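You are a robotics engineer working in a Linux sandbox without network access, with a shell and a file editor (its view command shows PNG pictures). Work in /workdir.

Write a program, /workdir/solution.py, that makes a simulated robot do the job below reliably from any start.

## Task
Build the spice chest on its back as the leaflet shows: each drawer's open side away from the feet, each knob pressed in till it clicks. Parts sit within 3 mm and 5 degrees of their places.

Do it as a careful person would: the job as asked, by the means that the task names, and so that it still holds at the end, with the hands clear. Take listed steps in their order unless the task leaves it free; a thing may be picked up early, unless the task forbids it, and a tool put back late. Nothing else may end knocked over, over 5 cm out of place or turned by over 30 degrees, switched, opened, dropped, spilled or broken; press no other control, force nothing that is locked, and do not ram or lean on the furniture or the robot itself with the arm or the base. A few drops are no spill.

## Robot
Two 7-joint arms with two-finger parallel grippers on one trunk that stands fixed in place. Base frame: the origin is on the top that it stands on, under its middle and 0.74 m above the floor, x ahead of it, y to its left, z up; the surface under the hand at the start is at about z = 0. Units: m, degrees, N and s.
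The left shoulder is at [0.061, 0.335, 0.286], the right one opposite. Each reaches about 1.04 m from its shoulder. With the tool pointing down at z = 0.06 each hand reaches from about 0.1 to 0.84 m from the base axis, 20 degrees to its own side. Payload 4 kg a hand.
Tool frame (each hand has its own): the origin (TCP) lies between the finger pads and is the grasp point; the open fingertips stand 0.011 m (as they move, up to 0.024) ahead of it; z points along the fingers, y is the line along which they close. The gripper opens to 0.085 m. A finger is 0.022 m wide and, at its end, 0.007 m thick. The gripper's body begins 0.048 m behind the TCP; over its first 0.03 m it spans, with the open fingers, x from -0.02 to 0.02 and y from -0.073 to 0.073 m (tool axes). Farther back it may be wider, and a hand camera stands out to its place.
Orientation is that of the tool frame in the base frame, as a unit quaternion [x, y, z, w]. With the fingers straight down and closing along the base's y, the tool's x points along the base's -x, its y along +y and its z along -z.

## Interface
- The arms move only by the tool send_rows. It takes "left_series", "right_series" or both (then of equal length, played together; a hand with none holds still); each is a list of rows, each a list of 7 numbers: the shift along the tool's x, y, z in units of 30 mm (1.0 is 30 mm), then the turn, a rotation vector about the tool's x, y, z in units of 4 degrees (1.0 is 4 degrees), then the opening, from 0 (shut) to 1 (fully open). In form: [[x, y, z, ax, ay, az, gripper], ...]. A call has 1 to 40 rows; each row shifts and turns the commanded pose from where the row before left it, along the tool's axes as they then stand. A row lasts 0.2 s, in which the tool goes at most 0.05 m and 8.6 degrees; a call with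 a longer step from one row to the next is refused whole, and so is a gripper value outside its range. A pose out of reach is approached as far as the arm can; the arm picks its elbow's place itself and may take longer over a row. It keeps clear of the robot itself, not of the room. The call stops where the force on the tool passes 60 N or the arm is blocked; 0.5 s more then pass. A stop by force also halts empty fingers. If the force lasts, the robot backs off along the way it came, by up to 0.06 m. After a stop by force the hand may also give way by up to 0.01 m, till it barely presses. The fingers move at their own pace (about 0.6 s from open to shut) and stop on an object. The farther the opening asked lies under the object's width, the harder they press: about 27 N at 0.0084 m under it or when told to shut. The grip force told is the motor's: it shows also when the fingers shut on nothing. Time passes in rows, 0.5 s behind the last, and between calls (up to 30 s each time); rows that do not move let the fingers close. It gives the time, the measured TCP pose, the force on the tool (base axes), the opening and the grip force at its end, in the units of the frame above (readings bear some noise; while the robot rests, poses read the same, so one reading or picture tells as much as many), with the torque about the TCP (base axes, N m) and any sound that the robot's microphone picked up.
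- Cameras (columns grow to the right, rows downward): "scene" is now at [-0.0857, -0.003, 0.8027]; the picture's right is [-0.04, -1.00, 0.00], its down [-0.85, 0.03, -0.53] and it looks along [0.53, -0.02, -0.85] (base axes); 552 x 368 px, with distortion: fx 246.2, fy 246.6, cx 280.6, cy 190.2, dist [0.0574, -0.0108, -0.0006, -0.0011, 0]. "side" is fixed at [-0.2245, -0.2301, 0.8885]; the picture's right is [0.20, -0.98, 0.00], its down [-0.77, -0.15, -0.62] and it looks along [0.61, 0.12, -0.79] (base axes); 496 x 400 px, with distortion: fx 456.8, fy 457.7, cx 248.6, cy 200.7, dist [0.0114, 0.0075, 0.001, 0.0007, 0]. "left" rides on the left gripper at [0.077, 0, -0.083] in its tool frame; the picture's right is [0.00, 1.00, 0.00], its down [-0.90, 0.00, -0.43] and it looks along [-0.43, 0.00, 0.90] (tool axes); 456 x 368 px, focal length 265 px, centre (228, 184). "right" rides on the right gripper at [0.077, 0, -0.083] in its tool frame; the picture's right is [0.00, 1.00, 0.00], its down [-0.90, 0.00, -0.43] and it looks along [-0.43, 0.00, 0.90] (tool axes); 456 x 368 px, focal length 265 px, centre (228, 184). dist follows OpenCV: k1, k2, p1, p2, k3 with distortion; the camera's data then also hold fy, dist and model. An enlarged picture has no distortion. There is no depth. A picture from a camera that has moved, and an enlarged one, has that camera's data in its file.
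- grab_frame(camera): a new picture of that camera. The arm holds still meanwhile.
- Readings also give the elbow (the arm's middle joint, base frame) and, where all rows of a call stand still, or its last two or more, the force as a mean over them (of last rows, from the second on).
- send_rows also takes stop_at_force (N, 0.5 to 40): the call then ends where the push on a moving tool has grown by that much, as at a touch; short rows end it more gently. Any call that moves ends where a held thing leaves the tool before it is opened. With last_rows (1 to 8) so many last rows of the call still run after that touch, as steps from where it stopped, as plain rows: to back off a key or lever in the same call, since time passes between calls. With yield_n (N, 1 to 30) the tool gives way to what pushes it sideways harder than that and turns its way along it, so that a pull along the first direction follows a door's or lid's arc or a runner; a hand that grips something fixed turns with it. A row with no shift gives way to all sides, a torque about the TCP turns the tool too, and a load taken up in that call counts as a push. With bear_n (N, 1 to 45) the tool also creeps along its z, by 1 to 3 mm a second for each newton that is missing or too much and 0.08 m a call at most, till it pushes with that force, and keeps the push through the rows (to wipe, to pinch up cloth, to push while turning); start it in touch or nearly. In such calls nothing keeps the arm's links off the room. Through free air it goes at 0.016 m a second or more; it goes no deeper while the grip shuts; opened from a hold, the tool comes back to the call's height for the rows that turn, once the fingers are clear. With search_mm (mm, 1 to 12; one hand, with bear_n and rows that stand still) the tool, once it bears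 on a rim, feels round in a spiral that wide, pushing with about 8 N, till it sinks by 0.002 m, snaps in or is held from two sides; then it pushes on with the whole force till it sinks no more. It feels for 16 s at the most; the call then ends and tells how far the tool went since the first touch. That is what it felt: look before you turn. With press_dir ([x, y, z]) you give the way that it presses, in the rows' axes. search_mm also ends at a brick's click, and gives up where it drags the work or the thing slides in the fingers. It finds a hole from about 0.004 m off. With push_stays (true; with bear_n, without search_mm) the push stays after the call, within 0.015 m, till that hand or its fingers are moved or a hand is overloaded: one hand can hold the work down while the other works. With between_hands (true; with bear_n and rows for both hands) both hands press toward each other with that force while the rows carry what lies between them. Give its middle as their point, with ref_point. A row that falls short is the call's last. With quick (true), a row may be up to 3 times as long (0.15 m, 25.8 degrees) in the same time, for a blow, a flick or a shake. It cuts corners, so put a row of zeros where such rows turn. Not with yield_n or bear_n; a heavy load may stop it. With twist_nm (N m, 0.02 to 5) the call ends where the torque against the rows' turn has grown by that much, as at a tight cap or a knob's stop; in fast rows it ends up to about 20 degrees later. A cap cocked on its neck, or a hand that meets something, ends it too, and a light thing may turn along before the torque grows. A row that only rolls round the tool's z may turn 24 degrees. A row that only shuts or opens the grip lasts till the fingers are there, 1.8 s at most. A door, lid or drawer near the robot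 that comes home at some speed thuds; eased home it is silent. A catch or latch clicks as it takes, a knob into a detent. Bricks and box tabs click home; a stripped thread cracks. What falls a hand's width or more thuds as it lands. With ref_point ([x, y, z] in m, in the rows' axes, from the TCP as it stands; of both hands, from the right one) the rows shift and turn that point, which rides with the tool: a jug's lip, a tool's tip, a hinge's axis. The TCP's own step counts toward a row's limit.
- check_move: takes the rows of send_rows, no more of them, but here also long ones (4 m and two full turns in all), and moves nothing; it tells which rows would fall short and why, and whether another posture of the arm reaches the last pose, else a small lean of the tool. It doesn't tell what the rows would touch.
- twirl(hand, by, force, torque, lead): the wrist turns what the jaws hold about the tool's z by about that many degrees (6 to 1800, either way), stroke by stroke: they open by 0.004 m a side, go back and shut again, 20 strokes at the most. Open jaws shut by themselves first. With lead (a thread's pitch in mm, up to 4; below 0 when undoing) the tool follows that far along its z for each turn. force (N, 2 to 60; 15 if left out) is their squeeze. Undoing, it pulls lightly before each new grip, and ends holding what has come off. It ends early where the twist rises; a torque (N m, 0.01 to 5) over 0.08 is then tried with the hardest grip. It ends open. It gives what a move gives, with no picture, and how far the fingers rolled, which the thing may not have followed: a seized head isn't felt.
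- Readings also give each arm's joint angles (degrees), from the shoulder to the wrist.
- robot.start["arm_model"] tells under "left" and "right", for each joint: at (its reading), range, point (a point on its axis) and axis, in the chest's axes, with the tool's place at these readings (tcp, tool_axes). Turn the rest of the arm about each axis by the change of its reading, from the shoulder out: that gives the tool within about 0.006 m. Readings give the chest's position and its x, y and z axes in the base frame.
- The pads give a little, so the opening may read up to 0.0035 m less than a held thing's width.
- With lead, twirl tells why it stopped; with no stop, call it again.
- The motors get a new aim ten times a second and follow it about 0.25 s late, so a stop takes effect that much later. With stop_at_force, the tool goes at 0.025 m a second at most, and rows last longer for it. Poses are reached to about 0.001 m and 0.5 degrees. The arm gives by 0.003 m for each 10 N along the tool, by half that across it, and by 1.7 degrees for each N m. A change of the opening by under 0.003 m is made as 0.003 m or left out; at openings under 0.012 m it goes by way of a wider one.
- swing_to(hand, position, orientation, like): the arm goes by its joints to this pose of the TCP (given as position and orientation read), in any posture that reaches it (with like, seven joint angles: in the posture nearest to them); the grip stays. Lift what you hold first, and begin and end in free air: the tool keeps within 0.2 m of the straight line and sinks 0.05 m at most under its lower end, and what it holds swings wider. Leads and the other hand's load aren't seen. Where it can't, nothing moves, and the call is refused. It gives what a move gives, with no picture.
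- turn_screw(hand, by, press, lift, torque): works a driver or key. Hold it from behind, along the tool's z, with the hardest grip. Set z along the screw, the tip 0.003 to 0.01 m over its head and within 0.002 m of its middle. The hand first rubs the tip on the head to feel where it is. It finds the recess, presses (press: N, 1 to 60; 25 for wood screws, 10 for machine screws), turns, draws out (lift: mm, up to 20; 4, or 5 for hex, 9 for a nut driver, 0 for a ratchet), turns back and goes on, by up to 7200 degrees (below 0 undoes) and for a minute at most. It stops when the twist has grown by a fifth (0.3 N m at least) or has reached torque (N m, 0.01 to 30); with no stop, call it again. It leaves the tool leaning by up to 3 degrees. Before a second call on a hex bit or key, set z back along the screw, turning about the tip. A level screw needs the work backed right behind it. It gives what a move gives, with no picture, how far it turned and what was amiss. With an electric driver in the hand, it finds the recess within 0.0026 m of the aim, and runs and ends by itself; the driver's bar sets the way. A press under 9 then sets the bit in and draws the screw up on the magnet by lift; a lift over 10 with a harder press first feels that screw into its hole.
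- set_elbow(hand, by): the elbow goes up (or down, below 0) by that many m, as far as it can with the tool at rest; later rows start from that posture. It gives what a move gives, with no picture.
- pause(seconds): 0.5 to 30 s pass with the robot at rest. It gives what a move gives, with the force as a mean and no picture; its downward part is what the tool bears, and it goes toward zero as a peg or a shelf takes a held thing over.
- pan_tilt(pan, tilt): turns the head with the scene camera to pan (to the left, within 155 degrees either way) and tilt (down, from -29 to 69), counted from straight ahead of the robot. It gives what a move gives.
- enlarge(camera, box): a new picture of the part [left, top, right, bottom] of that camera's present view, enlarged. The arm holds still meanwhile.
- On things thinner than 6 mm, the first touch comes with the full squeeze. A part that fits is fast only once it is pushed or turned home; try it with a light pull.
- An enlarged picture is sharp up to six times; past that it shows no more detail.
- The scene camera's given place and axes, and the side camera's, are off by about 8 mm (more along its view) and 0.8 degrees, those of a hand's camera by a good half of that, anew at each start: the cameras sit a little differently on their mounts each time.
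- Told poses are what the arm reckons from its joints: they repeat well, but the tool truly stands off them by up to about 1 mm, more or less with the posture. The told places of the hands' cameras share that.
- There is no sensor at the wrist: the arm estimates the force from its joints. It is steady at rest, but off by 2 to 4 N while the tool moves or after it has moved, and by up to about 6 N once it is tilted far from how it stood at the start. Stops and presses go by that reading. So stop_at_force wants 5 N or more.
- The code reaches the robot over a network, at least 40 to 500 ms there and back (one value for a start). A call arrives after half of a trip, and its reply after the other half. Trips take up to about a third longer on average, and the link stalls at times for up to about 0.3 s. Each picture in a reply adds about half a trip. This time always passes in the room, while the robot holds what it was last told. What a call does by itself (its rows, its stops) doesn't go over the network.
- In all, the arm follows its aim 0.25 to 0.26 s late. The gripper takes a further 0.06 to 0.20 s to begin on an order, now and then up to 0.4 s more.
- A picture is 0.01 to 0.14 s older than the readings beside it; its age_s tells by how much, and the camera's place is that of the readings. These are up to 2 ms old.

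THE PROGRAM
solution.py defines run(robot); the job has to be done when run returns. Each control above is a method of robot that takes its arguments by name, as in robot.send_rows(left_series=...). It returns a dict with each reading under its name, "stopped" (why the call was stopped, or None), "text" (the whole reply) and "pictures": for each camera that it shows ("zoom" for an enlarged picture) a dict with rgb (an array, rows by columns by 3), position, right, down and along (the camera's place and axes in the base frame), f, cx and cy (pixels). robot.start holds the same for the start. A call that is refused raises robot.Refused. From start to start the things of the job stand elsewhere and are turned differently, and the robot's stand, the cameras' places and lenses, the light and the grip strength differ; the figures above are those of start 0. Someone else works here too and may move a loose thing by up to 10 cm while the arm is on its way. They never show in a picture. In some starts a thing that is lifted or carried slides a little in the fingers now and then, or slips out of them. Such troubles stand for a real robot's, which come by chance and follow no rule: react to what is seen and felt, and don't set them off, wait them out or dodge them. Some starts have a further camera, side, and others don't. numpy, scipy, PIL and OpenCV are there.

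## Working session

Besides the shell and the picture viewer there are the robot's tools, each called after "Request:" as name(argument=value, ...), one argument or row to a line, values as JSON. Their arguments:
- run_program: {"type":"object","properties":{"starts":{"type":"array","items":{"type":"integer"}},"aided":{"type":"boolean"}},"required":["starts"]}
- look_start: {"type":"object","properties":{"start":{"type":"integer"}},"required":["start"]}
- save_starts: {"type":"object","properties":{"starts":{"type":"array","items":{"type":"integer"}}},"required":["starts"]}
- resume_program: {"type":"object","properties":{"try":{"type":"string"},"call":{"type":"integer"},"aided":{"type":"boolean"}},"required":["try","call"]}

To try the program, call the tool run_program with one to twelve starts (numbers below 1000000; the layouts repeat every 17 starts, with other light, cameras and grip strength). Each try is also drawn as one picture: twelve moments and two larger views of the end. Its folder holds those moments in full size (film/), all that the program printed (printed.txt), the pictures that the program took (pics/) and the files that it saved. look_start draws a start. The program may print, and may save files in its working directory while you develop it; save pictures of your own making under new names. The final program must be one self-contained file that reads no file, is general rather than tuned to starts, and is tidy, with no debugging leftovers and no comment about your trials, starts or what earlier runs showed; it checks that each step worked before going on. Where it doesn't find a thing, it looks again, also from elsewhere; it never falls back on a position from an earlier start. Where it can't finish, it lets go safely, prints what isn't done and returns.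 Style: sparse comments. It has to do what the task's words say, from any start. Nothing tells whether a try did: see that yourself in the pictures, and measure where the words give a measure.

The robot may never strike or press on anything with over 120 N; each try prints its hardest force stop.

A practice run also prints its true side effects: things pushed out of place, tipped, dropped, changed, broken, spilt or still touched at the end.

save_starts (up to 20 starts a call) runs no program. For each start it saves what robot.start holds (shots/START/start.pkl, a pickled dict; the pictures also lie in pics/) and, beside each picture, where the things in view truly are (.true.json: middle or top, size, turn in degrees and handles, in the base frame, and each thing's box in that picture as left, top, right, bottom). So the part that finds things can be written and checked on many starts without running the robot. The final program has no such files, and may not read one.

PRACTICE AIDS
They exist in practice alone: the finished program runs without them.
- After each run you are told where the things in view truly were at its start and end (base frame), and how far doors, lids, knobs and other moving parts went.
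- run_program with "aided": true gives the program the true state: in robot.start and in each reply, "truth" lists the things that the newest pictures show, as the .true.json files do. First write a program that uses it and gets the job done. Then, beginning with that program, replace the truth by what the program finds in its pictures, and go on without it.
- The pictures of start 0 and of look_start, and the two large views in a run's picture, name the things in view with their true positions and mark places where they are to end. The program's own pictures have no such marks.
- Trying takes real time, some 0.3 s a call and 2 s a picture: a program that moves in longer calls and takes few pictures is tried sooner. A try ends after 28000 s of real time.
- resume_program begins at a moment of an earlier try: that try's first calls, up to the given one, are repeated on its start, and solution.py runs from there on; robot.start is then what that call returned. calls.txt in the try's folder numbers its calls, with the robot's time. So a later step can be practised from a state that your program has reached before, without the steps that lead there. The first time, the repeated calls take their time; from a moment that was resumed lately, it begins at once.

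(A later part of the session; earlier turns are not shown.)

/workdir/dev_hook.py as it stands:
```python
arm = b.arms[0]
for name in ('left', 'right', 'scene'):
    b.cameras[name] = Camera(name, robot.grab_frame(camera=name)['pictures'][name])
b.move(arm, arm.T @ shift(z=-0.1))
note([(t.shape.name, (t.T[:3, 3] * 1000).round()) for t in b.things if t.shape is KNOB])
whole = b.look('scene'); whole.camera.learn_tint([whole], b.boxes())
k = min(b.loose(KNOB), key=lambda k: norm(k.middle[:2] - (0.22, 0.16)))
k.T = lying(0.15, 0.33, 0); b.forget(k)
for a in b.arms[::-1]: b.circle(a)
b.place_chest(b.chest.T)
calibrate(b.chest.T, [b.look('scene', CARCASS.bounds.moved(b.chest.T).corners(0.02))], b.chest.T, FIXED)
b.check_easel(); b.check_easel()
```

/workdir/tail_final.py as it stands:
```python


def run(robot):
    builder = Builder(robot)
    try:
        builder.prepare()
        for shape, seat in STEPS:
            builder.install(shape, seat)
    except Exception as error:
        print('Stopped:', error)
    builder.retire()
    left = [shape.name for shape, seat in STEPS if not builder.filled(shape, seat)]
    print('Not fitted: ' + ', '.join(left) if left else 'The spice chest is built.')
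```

Request:
resume_program(
  try="043_start500004",
  call=783,
)

```text
start 500004: the program ran to its end; ended at 2600 s after 386 calls; force stops 0; side effects: none; picture: runs/048_start500004/film.png
truly, at the start (base frame, m): spice chest carcass middle [0.444, 0.035, 0.047], turned 84.0 degrees; single groove shelf middle [0.176, 0.049, 0.046], turned 5.0 degrees; double groove shelf middle [0.172, 0.091, 0.046], turned 5.0 degrees; wide divider middle [0.135, 0.003, 0.046], turned 5.0 degrees; narrow divider middle [0.225, 0.012, 0.046], turned 5.0 degrees; long drawer box middle [0.807, 0.195, 0.04], turned -110.0 degrees; deep drawer box middle [0.681, -0.026, 0.04], turned 61.0 degrees; deep drawer box middle [0.819, -0.051, 0.04], turned 167.0 degrees; shallow drawer box middle [0.641, 0.07, 0.04], turned -178.0 degrees; shallow drawer box middle [0.655, -0.161, 0.04], turned -10.0 degrees; turned walnut knob middle [0.327, -0.124, 0.008], turned -148.0 degrees; turned walnut knob middle [0.136, -0.179, 0.008], turned -98.0 degrees; turned walnut knob middle [0.404, -0.197, 0.008], turned -27.0 degrees; turned walnut knob middle [0.286, -0.066, 0.008], turned -134.0 degrees; turned walnut knob middle [0.222, 0.157, 0.008], turned -122.0 degrees; turned walnut knob middle [0.096, -0.159, 0.008], turned -6.0 degrees
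truly, at the end (base frame, m): spice chest carcass middle [0.443, 0.036, 0.047], turned 84.0 degrees; single groove shelf middle [0.457, 0.034, 0.046], turned 84.0 degrees; double groove shelf middle [0.405, 0.04, 0.046], turned 84.0 degrees; wide divider middle [0.431, 0.037, 0.046], turned -6.0 degrees; narrow divider middle [0.383, 0.042, 0.046], turned -6.0 degrees; long drawer box middle [0.486, 0.031, 0.046], turned 84.0 degrees; deep drawer box middle [0.426, -0.006, 0.046], turned 84.0 degrees; deep drawer box middle [0.435, 0.08, 0.046], turned 84.0 degrees; shallow drawer box middle [0.379, -0.001, 0.046], turned 84.0 degrees; shallow drawer box middle [0.388, 0.085, 0.046], turned 84.0 degrees; turned walnut knob middle [0.482, -0.012, 0.093], turned -96.0 degrees; turned walnut knob middle [0.435, 0.08, 0.093], turned 100.0 degrees; turned walnut knob middle [0.426, -0.006, 0.093], turned -6.0 degrees; turned walnut knob middle [0.491, 0.075, 0.093], turned -5.0 degrees; turned walnut knob middle [0.388, 0.085, 0.093], turned -80.0 degrees; turned walnut knob middle [0.379, -0.001, 0.093], turned -81.0 degrees
Setback: a knob is not where it was
clock 2600.1 calls 926 pictures 66 MB 264
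```

```bash
cd /workdir; ./br.sh 048_start500004 | cut -c1-170 | head -50; grep -n "easel\|shove" runs/048_start500004/log.txt | cut -c1-160; mv dev_hook.py dev_hook_old.py
```

```text
== 048_start500004
[('knob', array([482., -12., 102.])), ('knob', array([427.,  -6., 102.])), ('knob', array([  90., -164.,   11.])), ('knob', array([ 131., -171.,   11.])), ('knob', array(
631/12 review [0.16 0.33 0.01] knob
633/12 block 0.0 None
633/12 seek knob ([143.0, 335.0, 15.0], 43, 150) 0.972
633/12 plan knob left 4.0 1.0 stopover 
695/13 plan knob right 4.6667 1.0 stopover 
780/14 review [0.14 0.36 0.02] knob
782/14 block 0.0 None
782/14 seek knob ([147.0, 345.0, 16.0], 88, 148) 0.9748
806/14 review [0.16 0.31 0.02] knob
808/14 block 0.0 None
808/14 seek knob ([152.0, 317.0, 16.0], -14, 149) 0.9468
808/14 plan knob left 13.4284 0.15 stopover 
818/14 route left NONE [ -14.   47.   43.  142.  -39.   58. -148.] [ 57.  49.  35.  76. -67.  25.  51.] [0.16 0.32 0.07] [-0.]
842/14 sight 0.5148 0.0 [ -0.22   0.3    1.65 -13.59  -1.06  -1.6 ]
842/14 TROUBLE a knob is not where it was
867/14 review [ 0.68 -0.17  0.01] knob
867/14 block 0.0 None
867/14 seek knob ([678.0, -175.0, 16.0], -88, 148) 0.9731
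867/14 plan knob right 0.4 1.0 stopover 
last [920 2585s] thumb [ 0.77 -0.28  0.64] [ 0.4 -2.  -0.4] snap
2:[607 1838s] easel 0.8729 [433.56 238.15] 90.2977 [  7.32 -12.51]
3:[609 1838s] easel 0.8729 [433.95 238.47] 90.2871 [0.39 0.31]
6:[633 1907s] easel 0.6752 [428.73 236.97] 90.7931 [-5.23 -1.5 ]
51:[747 2168s] shove left 1.0 [143.48 334.69  15.48] [ 0. 25.  0.]
56:[782 2249s] easel 0.6649 [429.64 236.67] 90.9172 [ 0.91 -0.3 ]
59:[782 2249s] shove left 1.0 [147.04 344.82  16.02] [ 18.12 -67.61   0.  ]
64:[808 2315s] easel 0.5615 [436.53 208.54] 98.6815 [  6.89 -28.13]
```

Request:
run_program(
  starts=[500014,500015,500016,500017,500018,500019,500020,500021,500022,500023],
)

```text
start 500014: the program ran to its end; ended at 1551 s after 680 calls; force stops 0; side effects: none; picture: runs/049_start500014/film.png
truly, at the start (base frame, m): spice chest carcass middle [0.293, 0.261, 0.047], turned -4.0 degrees; single groove shelf middle [0.348, 0.53, 0.046], turned -94.0 degrees; double groove shelf middle [0.39, 0.526, 0.046], turned -94.0 degrees; wide divider middle [0.31, 0.578, 0.046], turned -94.0 degrees; narrow divider middle [0.303, 0.488, 0.046], turned -94.0 degrees; long drawer box middle [0.214, -0.136, 0.04], turned 146.0 degrees; deep drawer box middle [0.103, 0.144, 0.04], turned -35.0 degrees; deep drawer box middle [0.24, 0.082, 0.04], turned 174.0 degrees; shallow drawer box middle [0.353, 0.013, 0.04], turned 10.0 degrees; shallow drawer box middle [0.575, -0.085, 0.04], turned 164.0 degrees; turned walnut knob middle [0.426, 0.332, 0.008], turned 138.0 degrees; turned walnut knob middle [0.086, 0.211, 0.008], turned -175.0 degrees; turned walnut knob middle [0.458, 0.519, 0.008], turned 22.0 degrees; turned walnut knob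 middle [0.133, 0.281, 0.008], turned 92.0 degrees; shelf rack middle [0.348, 0.53, 0.01], turned -94.0 degrees; knob block middle [0.224, 0.486, 0.009], turned -97.0 degrees
truly, at the end (base frame, m): spice chest carcass middle [0.293, 0.261, 0.047], turned -4.0 degrees; single groove shelf middle [0.292, 0.248, 0.046], turned -4.0 degrees; double groove shelf middle [0.295, 0.3, 0.046], turned -4.0 degrees; wide divider middle [0.293, 0.274, 0.046], turned -94.0 degrees; narrow divider middle [0.297, 0.322, 0.046], turned 86.0 degrees; long drawer box middle [0.29, 0.218, 0.046], turned -4.0 degrees; deep drawer box middle [0.337, 0.272, 0.046], turned -4.0 degrees; deep drawer box middle [0.25, 0.277, 0.046], turned -4.0 degrees; shallow drawer box middle [0.254, 0.325, 0.046], turned -4.0 degrees; shallow drawer box middle [0.34, 0.319, 0.046], turned -4.0 degrees; turned walnut knob middle [0.254, 0.325, 0.093], turned -20.0 degrees; turned walnut knob middle [0.333, 0.215, 0.093], turned -34.0 degrees; turned walnut knob middle [0.25, 0.277, 0.093], turned -33.0 degrees; turned walnut knob middle [0.337, 0.272, 0.093], turned -49.0 degrees; turned walnut knob middle [0.34, 0.319, 0.093], turned 41.0 degrees; turned walnut knob middle [0.247, 0.221, 0.093], turned -48.0 degrees
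clock 1551.4 calls 680 pictures 118 MB 237

start 500015: the program ran to its end; ended at 2165 s after 884 calls; force stops 0; side effects: none; picture: runs/049_start500015/film.png
truly, at the start (base frame, m): spice chest carcass middle [0.474, -0.12, 0.047], turned -90.0 degrees; single groove shelf middle [0.241, -0.026, 0.046], turned 3.0 degrees; double groove shelf middle [0.239, 0.016, 0.046], turned 3.0 degrees; wide divider middle [0.199, -0.07, 0.046], turned 3.0 degrees; narrow divider middle [0.289, -0.065, 0.046], turned 3.0 degrees; long drawer box middle [0.667, -0.269, 0.04], turned -107.0 degrees; deep drawer box middle [0.793, -0.153, 0.04], turned -63.0 degrees; deep drawer box middle [0.685, -0.101, 0.04], turned -31.0 degrees; shallow drawer box middle [0.72, 0.037, 0.04], turned 83.0 degrees; shallow drawer box middle [0.866, 0.053, 0.04], turned -104.0 degrees; turned walnut knob middle [0.281, -0.205, 0.008], turned -164.0 degrees; turned walnut knob middle [0.407, 0.079, 0.008], turned -161.0 degrees; turned walnut knob middle [0.558, 0.091, 0.008], turned -32.0 degrees; turned walnut knob middle [0.158, -0.16, 0.008], turned 26.0 degrees; turned walnut knob middle [0.204, -0.24, 0.008], turned -81.0 degrees; turned walnut knob middle [0.182, 0.08, 0.008], turned -1.0 degrees
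truly, at the end (base frame, m): spice chest carcass middle [0.474, -0.12, 0.047], turned -90.0 degrees; single groove shelf middle [0.461, -0.119, 0.046], turned -90.0 degrees; double groove shelf middle [0.513, -0.12, 0.046], turned 90.0 degrees; wide divider middle [0.487, -0.12, 0.046], turned 179.0 degrees; narrow divider middle [0.535, -0.12, 0.046], turned 180.0 degrees; long drawer box middle [0.431, -0.119, 0.046], turned -90.0 degrees; deep drawer box middle [0.486, -0.163, 0.046], turned -91.0 degrees; deep drawer box middle [0.488, -0.077, 0.046], turned -91.0 degrees; shallow drawer box middle [0.535, -0.077, 0.046], turned -90.0 degrees; shallow drawer box middle [0.535, -0.164, 0.046], turned -90.0 degrees; turned walnut knob middle [0.431, -0.163, 0.093], turned 44.0 degrees; turned walnut knob middle [0.431, -0.076, 0.093], turned -137.0 degrees; turned walnut knob middle [0.488, -0.077, 0.093], turned -121.0 degrees; turned walnut knob middle [0.535, -0.164, 0.093], turned 15.0 degrees; turned walnut knob middle [0.486, -0.163, 0.093], turned 30.0 degrees; turned walnut knob middle [0.535, -0.077, 0.093], turned 36.0 degrees
Setback: a long drawer slipped out of the right hand
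Setback: a long drawer slipped out of the right hand
Setback: a long drawer slipped out of the right hand
Setback: a shallow drawer slipped out of the right hand
Setback: a shallow drawer slipped out of the right hand
clock 2165.0 calls 884 pictures 165 MB 319

start 500016: the program ran to its end; ended at 1411 s after 662 calls; force stops 0; side effects: none; picture: runs/049_start500016/film.png
truly, at the start (base frame, m): spice chest carcass middle [0.152, 0.15, 0.047], turned -87.0 degrees; single groove shelf middle [0.318, 0.431, 0.046], turned -87.0 degrees; double groove shelf middle [0.36, 0.433, 0.046], turned -87.0 degrees; wide divider middle [0.274, 0.474, 0.046], turned -87.0 degrees; narrow divider middle [0.278, 0.384, 0.046], turned -87.0 degrees; long drawer box middle [0.216, -0.071, 0.04], turned -173.0 degrees; deep drawer box middle [0.368, 0.182, 0.04], turned -29.0 degrees; deep drawer box middle [0.488, -0.248, 0.04], turned -90.0 degrees; shallow drawer box middle [0.377, -0.092, 0.04], turned 151.0 degrees; shallow drawer box middle [0.397, 0.02, 0.04], turned 91.0 degrees; turned walnut knob middle [0.143, 0.368, 0.008], turned 178.0 degrees; turned walnut knob middle [0.427, 0.386, 0.008], turned -106.0 degrees; turned walnut knob middle [0.14, 0.319, 0.008], turned 134.0 degrees; turned walnut knob middle [0.44, 0.263, 0.008], turned 93.0 degrees; turned walnut knob middle [0.1, 0.466, 0.008], turned 111.0 degrees; turned walnut knob middle [0.406, 0.341, 0.008], turned 149.0 degrees
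truly, at the end (base frame, m): spice chest carcass middle [0.152, 0.149, 0.047], turned -87.0 degrees; single groove shelf middle [0.139, 0.148, 0.046], turned -87.0 degrees; double groove shelf middle [0.191, 0.15, 0.046], turned -87.0 degrees; wide divider middle [0.165, 0.149, 0.046], turned -177.0 degrees; narrow divider middle [0.213, 0.152, 0.046], turned -177.0 degrees; long drawer box middle [0.109, 0.147, 0.046], turned -87.0 degrees; deep drawer box middle [0.163, 0.193, 0.046], turned -87.0 degrees; deep drawer box middle [0.167, 0.106, 0.046], turned -88.0 degrees; shallow drawer box middle [0.214, 0.108, 0.046], turned -87.0 degrees; shallow drawer box middle [0.211, 0.195, 0.046], turned -87.0 degrees; turned walnut knob middle [0.111, 0.104, 0.093], turned -87.0 degrees; turned walnut knob middle [0.214, 0.108, 0.093], turned -72.0 degrees; turned walnut knob middle [0.107, 0.191, 0.093], turned -87.0 degrees; turned walnut knob middle [0.167, 0.106, 0.093], turned -72.0 degrees; turned walnut knob middle [0.163, 0.193, 0.093], turned -72.0 degrees; turned walnut knob middle [0.211, 0.195, 0.093], turned -57.0 degrees
Setback: the left hand did not get hold of a knob
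clock 1411.0 calls 662 pictures 123 MB 261

start 500017: the program ran to its end; ended at 1475 s after 644 calls; force stops 0; side effects: none; picture: runs/049_start500017/film.png
truly, at the start (base frame, m): spice chest carcass middle [0.279, 0.119, 0.047], turned -91.0 degrees; single groove shelf middle [0.335, 0.4, 0.046], turned -89.0 degrees; double groove shelf middle [0.377, 0.4, 0.046], turned -89.0 degrees; wide divider middle [0.293, 0.444, 0.046], turned -89.0 degrees; narrow divider middle [0.294, 0.354, 0.046], turned -89.0 degrees; long drawer box middle [0.275, -0.247, 0.04], turned -59.0 degrees; deep drawer box middle [0.234, -0.044, 0.04], turned 40.0 degrees; deep drawer box middle [0.478, -0.261, 0.04], turned -16.0 degrees; shallow drawer box middle [0.443, -0.06, 0.04], turned 83.0 degrees; shallow drawer box middle [0.444, 0.056, 0.04], turned -58.0 degrees; turned walnut knob middle [0.444, 0.262, 0.008], turned -55.0 degrees; turned walnut knob middle [0.143, 0.234, 0.008], turned 70.0 degrees; turned walnut knob middle [0.152, 0.518, 0.008], turned -143.0 degrees; turned walnut knob middle [0.377, 0.262, 0.008], turned -61.0 degrees; turned walnut knob middle [0.453, 0.394, 0.008], turned -74.0 degrees; turned walnut knob middle [0.243, 0.482, 0.009], turned -125.0 degrees
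truly, at the end (base frame, m): spice chest carcass middle [0.279, 0.118, 0.047], turned -91.0 degrees; single groove shelf middle [0.266, 0.119, 0.046], turned -91.0 degrees; double groove shelf middle [0.318, 0.118, 0.046], turned -91.0 degrees; wide divider middle [0.292, 0.119, 0.046], turned -1.0 degrees; narrow divider middle [0.34, 0.118, 0.046], turned -1.0 degrees; long drawer box middle [0.237, 0.119, 0.046], turned -91.0 degrees; deep drawer box middle [0.293, 0.162, 0.046], turned -91.0 degrees; deep drawer box middle [0.292, 0.075, 0.046], turned -91.0 degrees; shallow drawer box middle [0.34, 0.074, 0.046], turned -91.0 degrees; shallow drawer box middle [0.341, 0.162, 0.046], turned -91.0 degrees; turned walnut knob middle [0.293, 0.162, 0.093], turned 89.0 degrees; turned walnut knob middle [0.237, 0.163, 0.093], turned -21.0 degrees; turned walnut knob middle [0.34, 0.074, 0.093], turned -61.0 degrees; turned walnut knob middle [0.236, 0.076, 0.093], turned -106.0 degrees; turned walnut knob middle [0.292, 0.075, 0.093], turned -65.0 degrees; turned walnut knob middle [0.341, 0.162, 0.093], turned 134.0 degrees
clock 1475.2 calls 644 pictures 118 MB 224

start 500018: the program ran to its end; ended at 1536 s after 701 calls; force stops 0; side effects: none; picture: runs/049_start500018/film.png
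truly, at the start (base frame, m): spice chest carcass middle [0.28, 0.235, 0.047], turned -89.0 degrees; single groove shelf middle [0.339, 0.481, 0.046], turned -86.0 degrees; double groove shelf middle [0.381, 0.483, 0.046], turned -86.0 degrees; wide divider middle [0.294, 0.523, 0.046], turned -86.0 degrees; narrow divider middle [0.3, 0.433, 0.046], turned -86.0 degrees; long drawer box middle [0.209, 0.01, 0.04], turned 93.0 degrees; deep drawer box middle [0.301, -0.075, 0.04], turned -44.0 degrees; deep drawer box middle [0.318, -0.219, 0.04], turned 92.0 degrees; shallow drawer box middle [0.456, 0.123, 0.04], turned 54.0 degrees; shallow drawer box middle [0.429, -0.136, 0.04], turned -109.0 degrees; turned walnut knob middle [0.2, 0.386, 0.008], turned -67.0 degrees; turned walnut knob middle [0.127, 0.204, 0.008], turned -59.0 degrees; turned walnut knob middle [0.171, 0.61, 0.008], turned 18.0 degrees; turned walnut knob middle [0.46, 0.389, 0.008], turned 167.0 degrees; turned walnut knob middle [0.075, 0.518, 0.008], turned -179.0 degrees; turned walnut knob middle [0.512, 0.316, 0.008], turned 16.0 degrees
truly, at the end (base frame, m): spice chest carcass middle [0.28, 0.235, 0.047], turned -89.0 degrees; single groove shelf middle [0.267, 0.235, 0.046], turned -89.0 degrees; double groove shelf middle [0.319, 0.236, 0.046], turned -89.0 degrees; wide divider middle [0.293, 0.236, 0.046], turned 0.0 degrees; narrow divider middle [0.34, 0.236, 0.046], turned 1.0 degrees; long drawer box middle [0.237, 0.235, 0.046], turned -89.0 degrees; deep drawer box middle [0.292, 0.279, 0.046], turned -89.0 degrees; deep drawer box middle [0.293, 0.193, 0.046], turned -90.0 degrees; shallow drawer box middle [0.34, 0.279, 0.046], turned -89.0 degrees; shallow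 drawer box middle [0.342, 0.193, 0.046], turned -89.0 degrees; turned walnut knob middle [0.236, 0.278, 0.093], turned -58.0 degrees; turned walnut knob middle [0.238, 0.191, 0.093], turned -60.0 degrees; turned walnut knob middle [0.342, 0.193, 0.093], turned 121.0 degrees; turned walnut knob middle [0.292, 0.279, 0.093], turned -44.0 degrees; turned walnut knob middle [0.34, 0.279, 0.093], turned -29.0 degrees; turned walnut knob middle [0.293, 0.193, 0.093], turned -40.0 degrees
Setback: the right hand did not get hold of a long drawer
clock 1535.9 calls 701 pictures 129 MB 218

start 500019: the program ran to its end; ended at 1388 s after 666 calls; force stops 0; side effects: none; picture: runs/049_start500019/film.png
truly, at the start (base frame, m): spice chest carcass middle [0.293, 0.227, 0.047], turned -90.0 degrees; single groove shelf middle [0.315, 0.507, 0.046], turned -90.0 degrees; double groove shelf middle [0.357, 0.507, 0.046], turned -90.0 degrees; wide divider middle [0.273, 0.552, 0.046], turned -90.0 degrees; narrow divider middle [0.273, 0.462, 0.046], turned -90.0 degrees; long drawer box middle [0.16, -0.058, 0.04], turned -101.0 degrees; deep drawer box middle [0.343, 0.02, 0.04], turned 113.0 degrees; deep drawer box middle [0.313, -0.089, 0.04], turned 40.0 degrees; shallow drawer box middle [0.468, 0.238, 0.04], turned -159.0 degrees; shallow drawer box middle [0.5, -0.129, 0.04], turned 148.0 degrees; turned walnut knob middle [0.133, 0.417, 0.008], turned 39.0 degrees; turned walnut knob middle [0.493, 0.327, 0.008], turned 17.0 degrees; turned walnut knob middle [0.198, 0.369, 0.008], turned 41.0 degrees; turned walnut knob middle [0.428, 0.444, 0.008], turned -12.0 degrees; turned walnut knob middle [0.193, 0.424, 0.008], turned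 168.0 degrees; turned walnut knob middle [0.14, 0.16, 0.008], turned 83.0 degrees
truly, at the end (base frame, m): spice chest carcass middle [0.294, 0.226, 0.047], turned -90.0 degrees; single groove shelf middle [0.281, 0.226, 0.046], turned -90.0 degrees; double groove shelf middle [0.332, 0.226, 0.046], turned -90.0 degrees; wide divider middle [0.306, 0.226, 0.046], turned 0.0 degrees; narrow divider middle [0.354, 0.226, 0.046], turned -1.0 degrees; long drawer box middle [0.251, 0.226, 0.046], turned -90.0 degrees; deep drawer box middle [0.307, 0.27, 0.046], turned -90.0 degrees; deep drawer box middle [0.306, 0.182, 0.046], turned -90.0 degrees; shallow drawer box middle [0.355, 0.27, 0.046], turned -90.0 degrees; shallow drawer box middle [0.355, 0.182, 0.046], turned -90.0 degrees; turned walnut knob middle [0.355, 0.182, 0.093], turned -30.0 degrees; turned walnut knob middle [0.306, 0.182, 0.093], turned -45.0 degrees; turned walnut knob middle [0.251, 0.27, 0.093], turned -29.0 degrees; turned walnut knob middle [0.355, 0.27, 0.093], turned -45.0 degrees; turned walnut knob middle [0.307, 0.27, 0.093], turned -16.0 degrees; turned walnut knob middle [0.251, 0.183, 0.093], turned -45.0 degrees
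clock 1388.4 calls 666 pictures 117 MB 219

start 500020: the program ran to its end; ended at 1831 s after 748 calls; force stops 0; side effects: none; picture: runs/049_start500020/film.png
truly, at the start (base frame, m): spice chest carcass middle [0.296, 0.23, 0.047], turned -90.0 degrees; single groove shelf middle [0.355, 0.494, 0.046], turned -93.0 degrees; double groove shelf middle [0.397, 0.492, 0.046], turned -93.0 degrees; wide divider middle [0.316, 0.541, 0.046], turned -93.0 degrees; narrow divider middle [0.311, 0.451, 0.046], turned -93.0 degrees; long drawer box middle [0.235, -0.077, 0.04], turned -105.0 degrees; deep drawer box middle [0.408, 0.061, 0.04], turned 140.0 degrees; deep drawer box middle [0.45, -0.058, 0.04], turned -133.0 degrees; shallow drawer box middle [0.131, 0.07, 0.04], turned 35.0 degrees; shallow drawer box middle [0.361, -0.214, 0.04], turned 80.0 degrees; turned walnut knob middle [0.211, 0.413, 0.008], turned -171.0 degrees; turned walnut knob middle [0.127, 0.487, 0.008], turned 60.0 degrees; turned walnut knob middle [0.451, 0.406, 0.008], turned -177.0 degrees; turned walnut knob middle [0.414, 0.271, 0.008], turned 98.0 degrees; turned walnut knob middle [0.15, 0.224, 0.008], turned -22.0 degrees; turned walnut knob middle [0.416, 0.359, 0.008], turned 149.0 degrees
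truly, at the end (base frame, m): spice chest carcass middle [0.296, 0.23, 0.047], turned -90.0 degrees; single groove shelf middle [0.282, 0.231, 0.046], turned -90.0 degrees; double groove shelf middle [0.334, 0.23, 0.046], turned -90.0 degrees; wide divider middle [0.308, 0.231, 0.046], turned 0.0 degrees; narrow divider middle [0.356, 0.23, 0.046], turned 0.0 degrees; long drawer box middle [0.253, 0.23, 0.046], turned -90.0 degrees; deep drawer box middle [0.309, 0.274, 0.046], turned -90.0 degrees; deep drawer box middle [0.309, 0.187, 0.046], turned -90.0 degrees; shallow drawer box middle [0.356, 0.273, 0.046], turned -90.0 degrees; shallow drawer box middle [0.356, 0.187, 0.046], turned -90.0 degrees; turned walnut knob middle [0.253, 0.186, 0.093], turned -44.0 degrees; turned walnut knob middle [0.356, 0.187, 0.093], turned 30.0 degrees; turned walnut knob middle [0.356, 0.273, 0.093], turned -30.0 degrees; turned walnut knob middle [0.309, 0.187, 0.093], turned 134.0 degrees; turned walnut knob middle [0.252, 0.273, 0.093], turned -29.0 degrees; turned walnut knob middle [0.309, 0.274, 0.093], turned -30.0 degrees
Setback: a single groove shelf slipped out of the left hand
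Setback: a long drawer slipped out of the right hand
Setback: a deep drawer is not where it was
Setback: a knob slipped out of the left hand
clock 1830.4 calls 748 pictures 142 MB 267

start 500021: the program ran to its end; ended at 1684 s after 729 calls; force stops 0; side effects: none; picture: runs/049_start500021/film.png
truly, at the start (base frame, m): spice chest carcass middle [0.444, 0.035, 0.047], turned 84.0 degrees; single groove shelf middle [0.176, 0.049, 0.046], turned 5.0 degrees; double groove shelf middle [0.172, 0.091, 0.046], turned 5.0 degrees; wide divider middle [0.135, 0.003, 0.046], turned 5.0 degrees; narrow divider middle [0.225, 0.012, 0.046], turned 5.0 degrees; long drawer box middle [0.807, 0.195, 0.04], turned -110.0 degrees; deep drawer box middle [0.681, -0.026, 0.04], turned 61.0 degrees; deep drawer box middle [0.819, -0.051, 0.04], turned 167.0 degrees; shallow drawer box middle [0.641, 0.07, 0.04], turned -178.0 degrees; shallow drawer box middle [0.655, -0.161, 0.04], turned -10.0 degrees; turned walnut knob middle [0.327, -0.124, 0.008], turned -148.0 degrees; turned walnut knob middle [0.136, -0.179, 0.008], turned -98.0 degrees; turned walnut knob middle [0.404, -0.197, 0.008], turned -27.0 degrees; turned walnut knob middle [0.286, -0.066, 0.008], turned -134.0 degrees; turned walnut knob middle [0.222, 0.157, 0.008], turned -122.0 degrees; turned walnut knob middle [0.096, -0.159, 0.008], turned -6.0 degrees
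truly, at the end (base frame, m): spice chest carcass middle [0.443, 0.036, 0.047], turned 84.0 degrees; single groove shelf middle [0.456, 0.034, 0.046], turned 84.0 degrees; double groove shelf middle [0.404, 0.04, 0.046], turned 84.0 degrees; wide divider middle [0.43, 0.037, 0.046], turned -6.0 degrees; narrow divider middle [0.383, 0.042, 0.046], turned -6.0 degrees; long drawer box middle [0.486, 0.031, 0.046], turned 84.0 degrees; deep drawer box middle [0.425, -0.007, 0.046], turned 84.0 degrees; deep drawer box middle [0.435, 0.08, 0.046], turned 84.0 degrees; shallow drawer box middle [0.378, -0.001, 0.046], turned 84.0 degrees; shallow drawer box middle [0.387, 0.085, 0.046], turned 84.0 degrees; turned walnut knob middle [0.482, -0.012, 0.093], turned -93.0 degrees; turned walnut knob middle [0.378, -0.001, 0.093], turned 24.0 degrees; turned walnut knob middle [0.425, -0.007, 0.093], turned -6.0 degrees; turned walnut knob middle [0.491, 0.074, 0.093], turned -6.0 degrees; turned walnut knob middle [0.435, 0.08, 0.093], turned -51.0 degrees; turned walnut knob middle [0.387, 0.085, 0.093], turned -51.0 degrees
clock 1683.6 calls 729 pictures 125 MB 298

start 500022: the program ran to its end; ended at 1411 s after 729 calls; force stops 0; side effects: none; picture: runs/049_start500022/film.png
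truly, at the start (base frame, m): spice chest carcass middle [0.47, -0.004, 0.047], turned 0.0 degrees; single groove shelf middle [0.182, 0.079, 0.046], turned -15.0 degrees; double groove shelf middle [0.193, 0.12, 0.046], turned -15.0 degrees; wide divider middle [0.128, 0.05, 0.046], turned -15.0 degrees; narrow divider middle [0.215, 0.027, 0.046], turned -15.0 degrees; long drawer box middle [0.696, -0.022, 0.04], turned -59.0 degrees; deep drawer box middle [0.851, -0.115, 0.04], turned 149.0 degrees; deep drawer box middle [0.726, -0.234, 0.04], turned -102.0 degrees; shallow drawer box middle [0.431, -0.217, 0.04], turned -96.0 degrees; shallow drawer box middle [0.884, 0.048, 0.04], turned -76.0 degrees; turned walnut knob middle [0.335, 0.092, 0.008], turned -139.0 degrees; turned walnut knob middle [0.362, -0.19, 0.008], turned -152.0 degrees; turned walnut knob middle [0.108, -0.088, 0.008], turned -152.0 degrees; turned walnut knob middle [0.305, -0.065, 0.009], turned 157.0 degrees; turned walnut knob middle [0.32, -0.153, 0.008], turned 38.0 degrees; turned walnut knob middle [0.273, -0.216, 0.008], turned -130.0 degrees
truly, at the end (base frame, m): spice chest carcass middle [0.471, -0.004, 0.047], turned 0.0 degrees; single groove shelf middle [0.471, -0.018, 0.046], turned 0.0 degrees; double groove shelf middle [0.471, 0.034, 0.046], turned 0.0 degrees; wide divider middle [0.471, 0.008, 0.046], turned -90.0 degrees; narrow divider middle [0.471, 0.056, 0.046], turned -90.0 degrees; long drawer box middle [0.471, -0.048, 0.046], turned 0.0 degrees; deep drawer box middle [0.514, 0.008, 0.046], turned 0.0 degrees; deep drawer box middle [0.427, 0.008, 0.046], turned 0.0 degrees; shallow drawer box middle [0.428, 0.056, 0.046], turned 0.0 degrees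; shallow drawer box middle [0.514, 0.057, 0.046], turned 0.0 degrees; turned walnut knob middle [0.427, 0.008, 0.093], turned -61.0 degrees; turned walnut knob middle [0.515, -0.047, 0.093], turned 90.0 degrees; turned walnut knob middle [0.514, 0.057, 0.093], turned 90.0 degrees; turned walnut knob middle [0.428, -0.048, 0.093], turned 15.0 degrees; turned walnut knob middle [0.514, 0.008, 0.093], turned -15.0 degrees; turned walnut knob middle [0.428, 0.056, 0.093], turned -30.0 degrees
Setback: a long drawer is not where it was
clock 1411.4 calls 729 pictures 144 MB 247

start 500023: the program ran to its end; ended at 1651 s after 705 calls; force stops 0; side effects: none; picture: runs/049_start500023/film.png
truly, at the start (base frame, m): spice chest carcass middle [0.207, 0.16, 0.047], turned 7.0 degrees; single groove shelf middle [0.435, 0.497, 0.046], turned -82.0 degrees; double groove shelf middle [0.477, 0.502, 0.046], turned -82.0 degrees; wide divider middle [0.387, 0.536, 0.046], turned -82.0 degrees; narrow divider middle [0.399, 0.447, 0.046], turned -82.0 degrees; long drawer box middle [0.175, -0.058, 0.04], turned -104.0 degrees; deep drawer box middle [0.41, 0.113, 0.04], turned 93.0 degrees; deep drawer box middle [0.288, -0.04, 0.04], turned -69.0 degrees; shallow drawer box middle [0.438, -0.05, 0.04], turned 11.0 degrees; shallow drawer box middle [0.375, -0.21, 0.04], turned -78.0 degrees; turned walnut knob middle [0.157, 0.543, 0.008], turned 94.0 degrees; turned walnut knob middle [0.239, 0.361, 0.008], turned -5.0 degrees; turned walnut knob middle [0.385, 0.303, 0.008], turned -56.0 degrees; turned walnut knob middle [0.105, 0.511, 0.008], turned 74.0 degrees; turned walnut knob middle [0.122, 0.423, 0.008], turned -37.0 degrees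; turned walnut knob middle [0.377, 0.357, 0.008], turned 131.0 degrees
truly, at the end (base frame, m): spice chest carcass middle [0.207, 0.16, 0.047], turned 7.0 degrees; single groove shelf middle [0.209, 0.147, 0.046], turned 7.0 degrees; double groove shelf middle [0.202, 0.198, 0.046], turned 7.0 degrees; wide divider middle [0.205, 0.172, 0.046], turned -83.0 degrees; narrow divider middle [0.199, 0.22, 0.046], turned -83.0 degrees; long drawer box middle [0.212, 0.117, 0.046], turned 7.0 degrees; deep drawer box middle [0.248, 0.178, 0.046], turned 7.0 degrees; deep drawer box middle [0.163, 0.167, 0.046], turned 7.0 degrees; shallow drawer box middle [0.156, 0.215, 0.046], turned 7.0 degrees; shallow drawer box middle [0.243, 0.225, 0.046], turned 7.0 degrees; turned walnut knob middle [0.243, 0.225, 0.093], turned -99.0 degrees; turned walnut knob middle [0.169, 0.112, 0.093], turned 37.0 degrees; turned walnut knob middle [0.255, 0.123, 0.093], turned -67.0 degrees; turned walnut knob middle [0.156, 0.215, 0.093], turned 8.0 degrees; turned walnut knob middle [0.163, 0.167, 0.093], turned -67.0 degrees; turned walnut knob middle [0.248, 0.178, 0.093], turned -53.0 degrees
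Setback: the left hand did not get hold of a long drawer
clock 1650.4 calls 705 pictures 126 MB 225
```

```bash
cd /workdir; grep -H "easel" runs/049_*/log.txt | cut -c10-150; ./br.sh $(ls runs | grep ^049) | cut -c1-150 | head -150
```

```text
start500014/log.txt:[66 179s] easel 0.8073 [495.06 245.9 ] -6.0776 [ -4.55 -17.87]
start500015/log.txt:[62 176s] easel 0.9046 [584.91 181.98] 91.5144 [ -4.53 -16.82]
start500015/log.txt:[495 1241s] easel 0.8612 [585.24 182.71] 91.5427 [0.33 0.73]
start500016/log.txt:[65 172s] easel 0.8145 [485.36 248.15] -1.0801 [11.31  3.75]
start500017/log.txt:[62 174s] easel 0.8247 [527.61 194.09] 0.9066 [16.04  0.6 ]
start500018/log.txt:[63 173s] easel 0.7913 [531.82 231.8 ] -0.0882 [-5.38 17.14]
start500019/log.txt:[64 163s] easel 0.7614 [540.71 225.32] -0.0425 [-11.11 -14.25]
start500020/log.txt:[67 189s] easel 0.8177 [506.26 249.68] -2.9618 [-10.75   3.35]
start500020/log.txt:[533 1313s] easel 0.8203 [505.54 249.87] -3.0752 [-0.72  0.19]
start500021/log.txt:[62 178s] easel 0.844 [428.44 237.98] 90.7806 [8.88 4.73]
start500022/log.txt:[61 152s] easel 0.8373 [592.7  174.34] 95.9798 [15.27  9.08]
start500023/log.txt:[64 185s] easel 0.7887 [523.99 243.48] -0.4658 [-13.07  -6.55]
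== 049_start500014
386/8 home 1.0 [-0.11 -0.04 -3.15 -0.   -0.61 -0.17]
386/9 plan knob right 6.4 1.0 stopover 
444/10 plan knob left 5.0 1.0 stopover 
496/11 plan knob left 6.9284 1.0 stopover 
623/14 plan knob left 6.4284 1.0 stopover 
646/14 sight 1.0 0.0 [ -0.77  14.18   2.46 -46.08   0.24  -9.88]
last [675 1540s] thumb [ 1.11 -0.15 -0.57] [0.7 0.1 1.2] snap
== 049_start500015
238/4 TROUBLE a long drawer slipped out of the right hand
258/4 review [ 0.67 -0.27  0.12] long drawer
258/4 block 0.0 None
265/4 TROUBLE a long drawer slipped out of the right hand
285/4 review [ 0.67 -0.27  0.14] long drawer
285/4 block 0.0 None
285/4 seek long drawer ([724.0, -283.0, 26.0], 71, 91) 0.9309 0.0 5.0
285/4 plan long drawer right 5.2991 1.0  meeting
294/4 TROUBLE a long drawer slipped out of the right hand
310/4 review [ 0.73 -0.28  0.11] long drawer
310/4 block 0.0 None
310/4 seek long drawer ([717.0, -291.0, 26.0], 72, 90) 0.8754 0.0 5.0
310/4 plan long drawer right 5.2847 1.0  meeting
323/4 plan long drawer left 5.0 1.0 stopover 
440/6 hold 1 0.843 [-0.22  2.43 -9.31  1.7  -0.12  0.02] 0.436
468/7 TROUBLE a shallow drawer slipped out of the right hand
493/7 review [0.72 0.04 0.15] shallow drawer
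495/7 block 0.0 None
495/7 seek shallow drawer ([763.0, -72.0, 17.0], -15, 89) 0.8433 0.0 5.0
495/7 plan shallow drawer right 5.2616 1.0 stopover 
510/7 TROUBLE a shallow drawer slipped out of the right hand
529/7 review [ 0.76 -0.07  0.09] shallow drawer
529/7 block 0.0 None
529/7 seek shallow drawer ([760.0, -82.0, 17.0], -3, 89) 0.9088 0.0 5.0
529/7 plan shallow drawer right 5.2686 1.0 stopover 
650/10 plan knob left 6.9284 0.15 stopover 
826/14 review [ 0.16 -0.22  0.01] knob
826/14 seek knob ([179.0, -211.0, 8.0], 4, 75) 0.9494
826/14 plan knob right 4.6667 1.0 stopover 
last [876 2141s] thumb [ 1.23 -0.94 -1.07] [-2.7  1.7 16.4] snap
== 049_start500016
344/7 home 0.9286 [ 0.36  0.09 -2.2  -0.    0.7   0.08]
370/8 home 0.8916 [ 0.28 -0.66 -3.15  0.03  0.76 -0.06]
398/9 down -1.5574 [-1.1  1.  -0.3]
415/10 plan knob left 6.0261 1.0 stopover 
430/10 TROUBLE the left hand did not get hold of a knob
447/10 review [0.14 0.37 0.01] knob
447/10 seek knob ([99.0, 467.0, 9.0], -114, 76) 0.9879
447/10 seek knob ([143.0, 369.0, 8.0], -35, 76) 0.9828
447/10 plan knob left 7.4284 1.0 stopover 
534/12 plan knob right 4.0 1.0 stopover 
581/13 plan knob left 4.0 1.0 stopover 
last [656 1396s] thumb [ 0.87 -0.6  -0.15] [-0.8  0.8  1.7] snap
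== 049_start500017
301/6 hold 1 0.8239 [-0.86  0.12 -6.29  0.13  0.09 -0.11] 0.4026
327/7 hold 1 0.8121 [ 0.17  0.26 -5.57  0.07 -0.13  0.04] 0.8121
336/7 home 0.8434 [ 0.33  0.15 -2.38 -0.01  0.7   0.03]
365/9 plan knob right 5.9284 0.5 stopover 
388/9 sight 0.9814 0.0 [ 1.95 -9.34 -9.44 44.37  0.92  9.65]
415/10 plan knob right 5.8333 1.0 stopover 
465/11 plan knob left 4.0 1.0 stopover 
548/13 plan knob left 6.3594 1.0 stopover 
577/13 sight 0.9951 0.0 [-0.24  4.08 -0.18 -3.04  0.41 -0.84]
last [638 1458s] thumb [ 1.09 -0.49 -0.12] [ 0.5 -1.8  0.8] snap
== 049_start500018
175/2 down -3.8107 [ 0.9 -1.   2.9]
176/2 down -4.3107 [ 0.7 -1.2  2.6]
255/4 TROUBLE the right hand did not get hold of a long drawer
276/4 review [0.21 0.01 0.04] long drawer
276/4 block 0.0 None
388/7 home 0.9518 [-0.33  0.08 -2.61 -0.   -0.69  0.03]
414/8 home 0.7349 [ 0.25  0.05 -1.93 -0.    0.51  0.03]
414/9 plan knob left 6.9284 1.0 stopover 
477/10 plan knob right 4.0 1.0 stopover 
525/11 plan knob left 4.0 1.0 stopover 
641/14 plan knob left 4.6667 1.0 stopover 
last [693 1513s] thumb [0.76 0.88 0.5 ] [-1.3 -2.9 19.2] snap
== 049_start500019
64/14 block 0.7236 [167.08 514.32   8.7 ]
370/8 home 0.9277 [ 0.32  0.   -2.28  0.    0.66 -0.1 ]
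370/9 plan knob left 5.3333 1.0 stopover 
424/10 plan knob right 4.0 1.0 stopover 
475/11 plan knob left 5.3333 1.0 stopover 
600/14 plan knob left 5.3333 1.0 stopover 
last [658 1367s] thumb [1.27 0.57 0.24] [-1.9 -4.4 19.2] snap
== 049_start500020
87/0 TROUBLE a single groove shelf slipped out of the left hand
100/0 review [0.36 0.49 0.11] single groove shelf
100/0 seek single groove shelf ([359.0, 493.0, 46.0], 87, 5) 0.9158 0.0 3.5294
100/0 seek knob ([524.0, 356.0, 32.0], -20, 54) 0.6896
100/0 seek knob ([523.0, 357.0, 37.0], 59, 127) 0.5873
100/0 seek knob ([355.0, 311.0, 95.0], -124, 60) 0.4131
100/0 seek knob ([385.0, 335.0, 42.0], 73, 167) 0.4213
100/0 seek knob ([385.0, 336.0, 69.0], -154, 17) 0.3467
100/0 seek knob ([301.0, 311.0, 93.0], 47, 43) 0.3472
100/0 seek knob ([381.0, 441.0, 97.0], -160, 144) 0.4186
100/0 seek knob ([319.0, 319.0, 99.0], 2, 56) 0.3529
100/0 plan single groove shelf left 4.396 1.0 stopover 
246/3 hold 2 0.7733 [-0.63 -0.79 -4.88 -0.03 -0.3  -0.11] 0.5385
287/4 TROUBLE a long drawer slipped out of the right hand
301/4 review [0.27 0.03 0.18] long drawer
301/4 block 0.0 None
363/6 TROUBLE a deep drawer is not where it was
417/7 home 0.9277 [ 0.33  0.3  -3.15 -0.01  0.82 -0.14]
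447/9 plan knob right 5.0 1.0 stopover 
493/10 plan knob left 5.5261 1.0 stopover 
  call 506 send_rows heard: thud stopped in row 16 (left hand): the held thing left the tool
506/10 TROUBLE a knob slipped out of the left hand
531/10 review [0.48 0.06 0.14] knob
533/10 block 0.0 None
533/10 seek knob ([437.0, 15.0, 9.0], -81, 76) 0.9837
533/10 plan knob left 6.9284 1.0 stopover 
568/10 sight 1.0 0.0 [-1.03 -5.27  1.42  5.17  0.43  1.07]
688/14 plan knob left 4.6667 1.0 stopover 
last [740 1806s] thumb [ 0.86  1.22 -0.57] [-4.2 -2.6 18.9] snap
== 049_start500021
176/2 down -4.3805 [-0.1 -0.3  3.2]
177/2 down -4.6805 [-0.6 -0.1  8.2]
236/4 plan long drawer left 6.0 1.0 stopover 
380/7 home 0.9398 [ 0.32 -0.06 -3.17  0.    0.6   0.06]
412/8 home 0.9518 [-0.32 -0.16 -2.73  0.   -0.71 -0.12]
412/9 plan knob right 4.0 1.0 stopover 
465/10 plan knob left 5.0261 1.0 stopover 
496/10 sight 0.9902 0.0 [ -0.12   5.48   0.87 -15.58   0.67  -3.28]
562/12 plan knob right 4.0 1.0 stopover 
622/13 plan knob left 4.0 1.0 stopover 
675/14 plan knob right 4.6667 1.0 stopover 
last [723 1667s] thumb [ 0.03 -0.43  0.64] [ 0.8 -2.3 -1.2] snap
== 049_start500022
61/14 block 0.6747 [220.97 -69.31   8.73]
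97/0 down -4.7863 [-3.6  0.8 -0.8]
98/0 down -5.2863 [-5.6  0.5  2.8]
109/0 down -5.1085 [-1.4  1.4  0.5]
121/0 down -3.5812 [-0.9  0.8 -0.3]
201/2 down -4.2867 [-0.8  1.6  0.5]
202/2 down -4.6867 [-1.9  2.8  6.5]
284/4 sight 0.9945 0.6481 [ 0.14 -0.09 -0.05 -0.03 -0.    0.04]
284/4 TROUBLE a long drawer is not where it was
307/4 review [ 0.7  -0.02  0.04] long drawer
307/4 block 0.0 None
372/6 plan deep drawer right 3.0 1.0 stopover 
469/8 chest 0.6721 [470.45  -1.52  -0.02] 0.586
483/9 plan knob left 6.0261 1.0 stopover 
571/11 plan knob right 5.3333 1.0 stopover 
714/14 down -1.8215 [-0.3 -0.5  2.4]
last [721 1391s] thumb [ 1.05  1.1  -0.89] [-3.2 -3.9 15.6] snap
== 049_start500023
233/4 TROUBLE the left hand did not get hold of a long drawer
252/4 review [ 0.18 -0.06  0.04] long drawer
252/4 block 0.0 None
402/8 home 0.9398 [-0.21 -0.4  -2.45  0.02 -0.61  0.02]
```

View /workdir/runs/049_start500015/film.png

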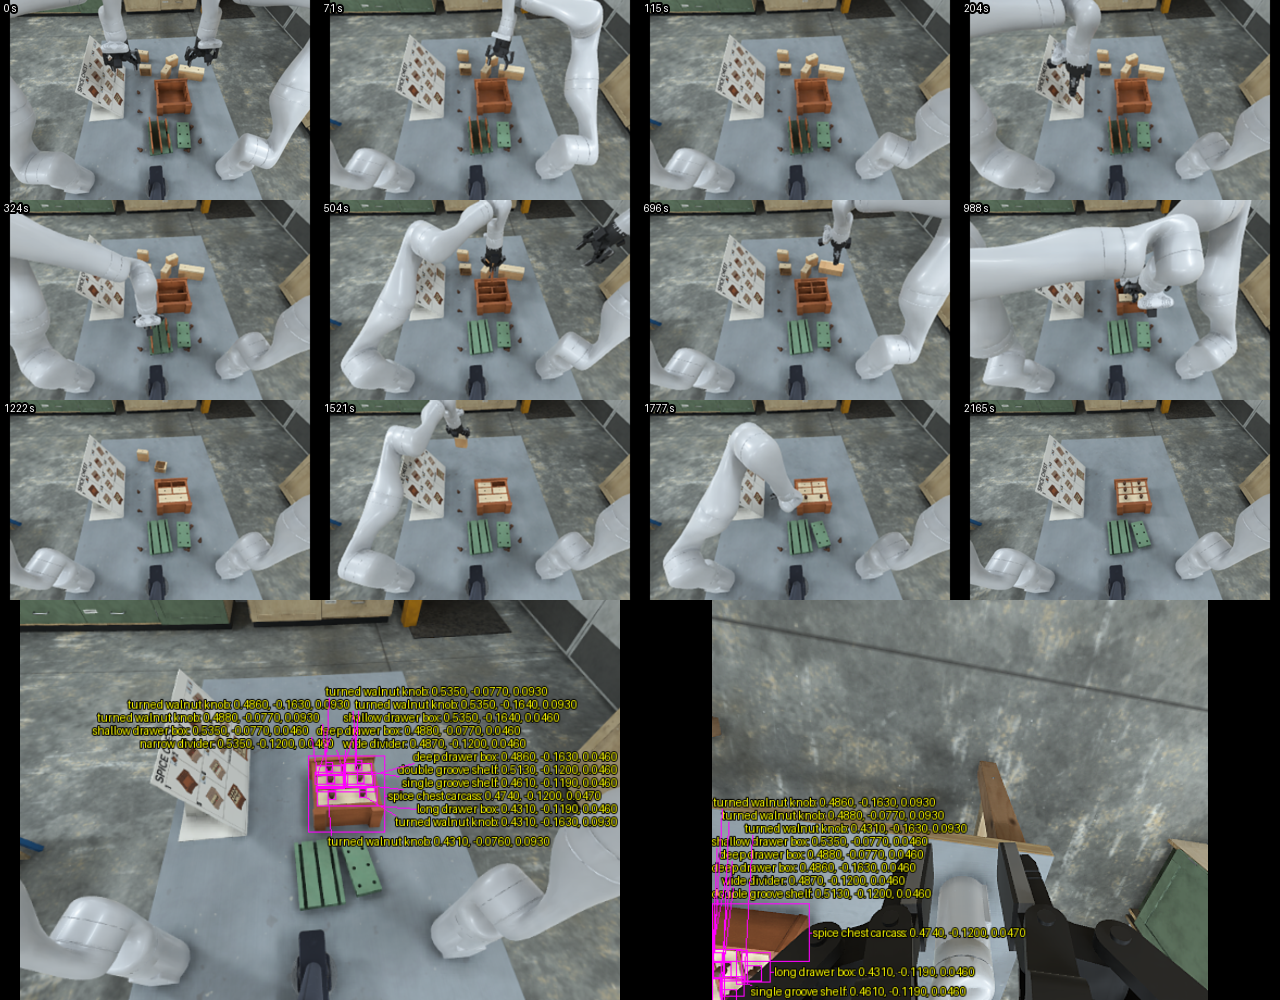

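```bash
cd /workdir; cat final.py; python3 final.py; wc -l solution.py; awk 'length>125' solution.py | wc -l; python3 -m pyflakes solution.py 2>&1 | head; grep -n "log(\|LOG\|open(\|pickle\|truth" solution.py | head; grep -n "#" solution.py | head -60; cp solution.py final_050.py; rm -rf src_050; cp -r src src_050
```

```text
import ast,glob,re,sys
src=''.join(open(f).read() for f in sorted(glob.glob('/workdir/src/[a-i]_*.py')))+open('/workdir/tail_final.py').read()
lines=src.split('\n'); drop=set()
for n in ast.walk(ast.parse(src)):
    if isinstance(n,ast.Expr) and isinstance(n.value,ast.Call) and ast.unparse(n.value.func)=='self.log': drop|=set(range(n.lineno-1,n.end_lineno))
out='\n'.join(l for i,l in enumerate(lines) if i not in drop and not l.endswith('#dev'))
out=re.sub(r'\n\n+(# ---)',r'\n\n\n\1',out); out=re.sub(r'\n{4,}','\n\n\n',out)
tree=ast.parse(out); open('/workdir/solution.py','w').write(out)
names=[n.id for n in ast.walk(tree) if isinstance(n,ast.Name) and isinstance(n.ctx,ast.Load)]+[n.attr for n in ast.walk(tree) if isinstance(n,ast.Attribute) and isinstance(n.ctx,ast.Load)]
for n in ast.walk(tree):
    if isinstance(n,(ast.FunctionDef,ast.ClassDef)) and n.name not in names and n.name not in('run','__init__'): print('unused def',n.name)
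    if isinstance(n,ast.Attribute) and isinstance(n.ctx,ast.Store) and n.attr not in names: print('unused attr',n.attr)
    if isinstance(n,ast.FunctionDef):
        st={m.id for m in ast.walk(n) if isinstance(m,ast.Name) and isinstance(m.ctx,ast.Store)}|{a.arg for a in n.args.args}
        ld={m.id for m in ast.walk(n) if isinstance(m,ast.Name) and isinstance(m.ctx,ast.Load)}
        if st-ld-{'_','self'}: print('unused in',n.name,st-ld-{'_','self'})
for n in tree.body:
    if isinstance(n,ast.Assign):
        for m in ast.walk(n.targets[0]):
            if isinstance(m,ast.Name) and m.id not in names: print('unused const',m.id)
print(len(out.split('\n')),'lines; longest',max(map(len,out.split('\n'))))
2568 lines; longest 125
2567 solution.py
0
python3.13: No module named pyflakes
623:        light = np.log(self.image + 4)
923:    def open(self, arm, opening):
1425:    dark = cv2.morphologyEx(np.log(view.image[..., :2].sum(2) + 8), cv2.MORPH_BLACKHAT, np.ones((pixels, pixels)))
2206:            self.open(arm, 0)
2209:            self.open(arm, grip.opening)
2258:        self.open(arm, arm.opening + RELEASE + 0.002)
30:# ---------------------------------------------------------------- poses
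140:# ---------------------------------------------------------------- the kit
141:# A part's frame: origin under its middle, x along it, y toward its open or grooved side.
322:# The leaflet's steps: each part and its place in the carcass, whose feet lie toward -y.
368:# ---------------------------------------------------------------- the arms
526:# ---------------------------------------------------------------- pictures
797:# ---------------------------------------------------------------- moving and looking
1095:# ---------------------------------------------------------------- telling the parts
1291:# ---------------------------------------------------------------- searching for a part that may lie in any way
1504:# ---------------------------------------------------------------- finding the kit
1824:# ---------------------------------------------------------------- choosing how to take a part
2130:# ---------------------------------------------------------------- handling a part
2312:# ---------------------------------------------------------------- building
```

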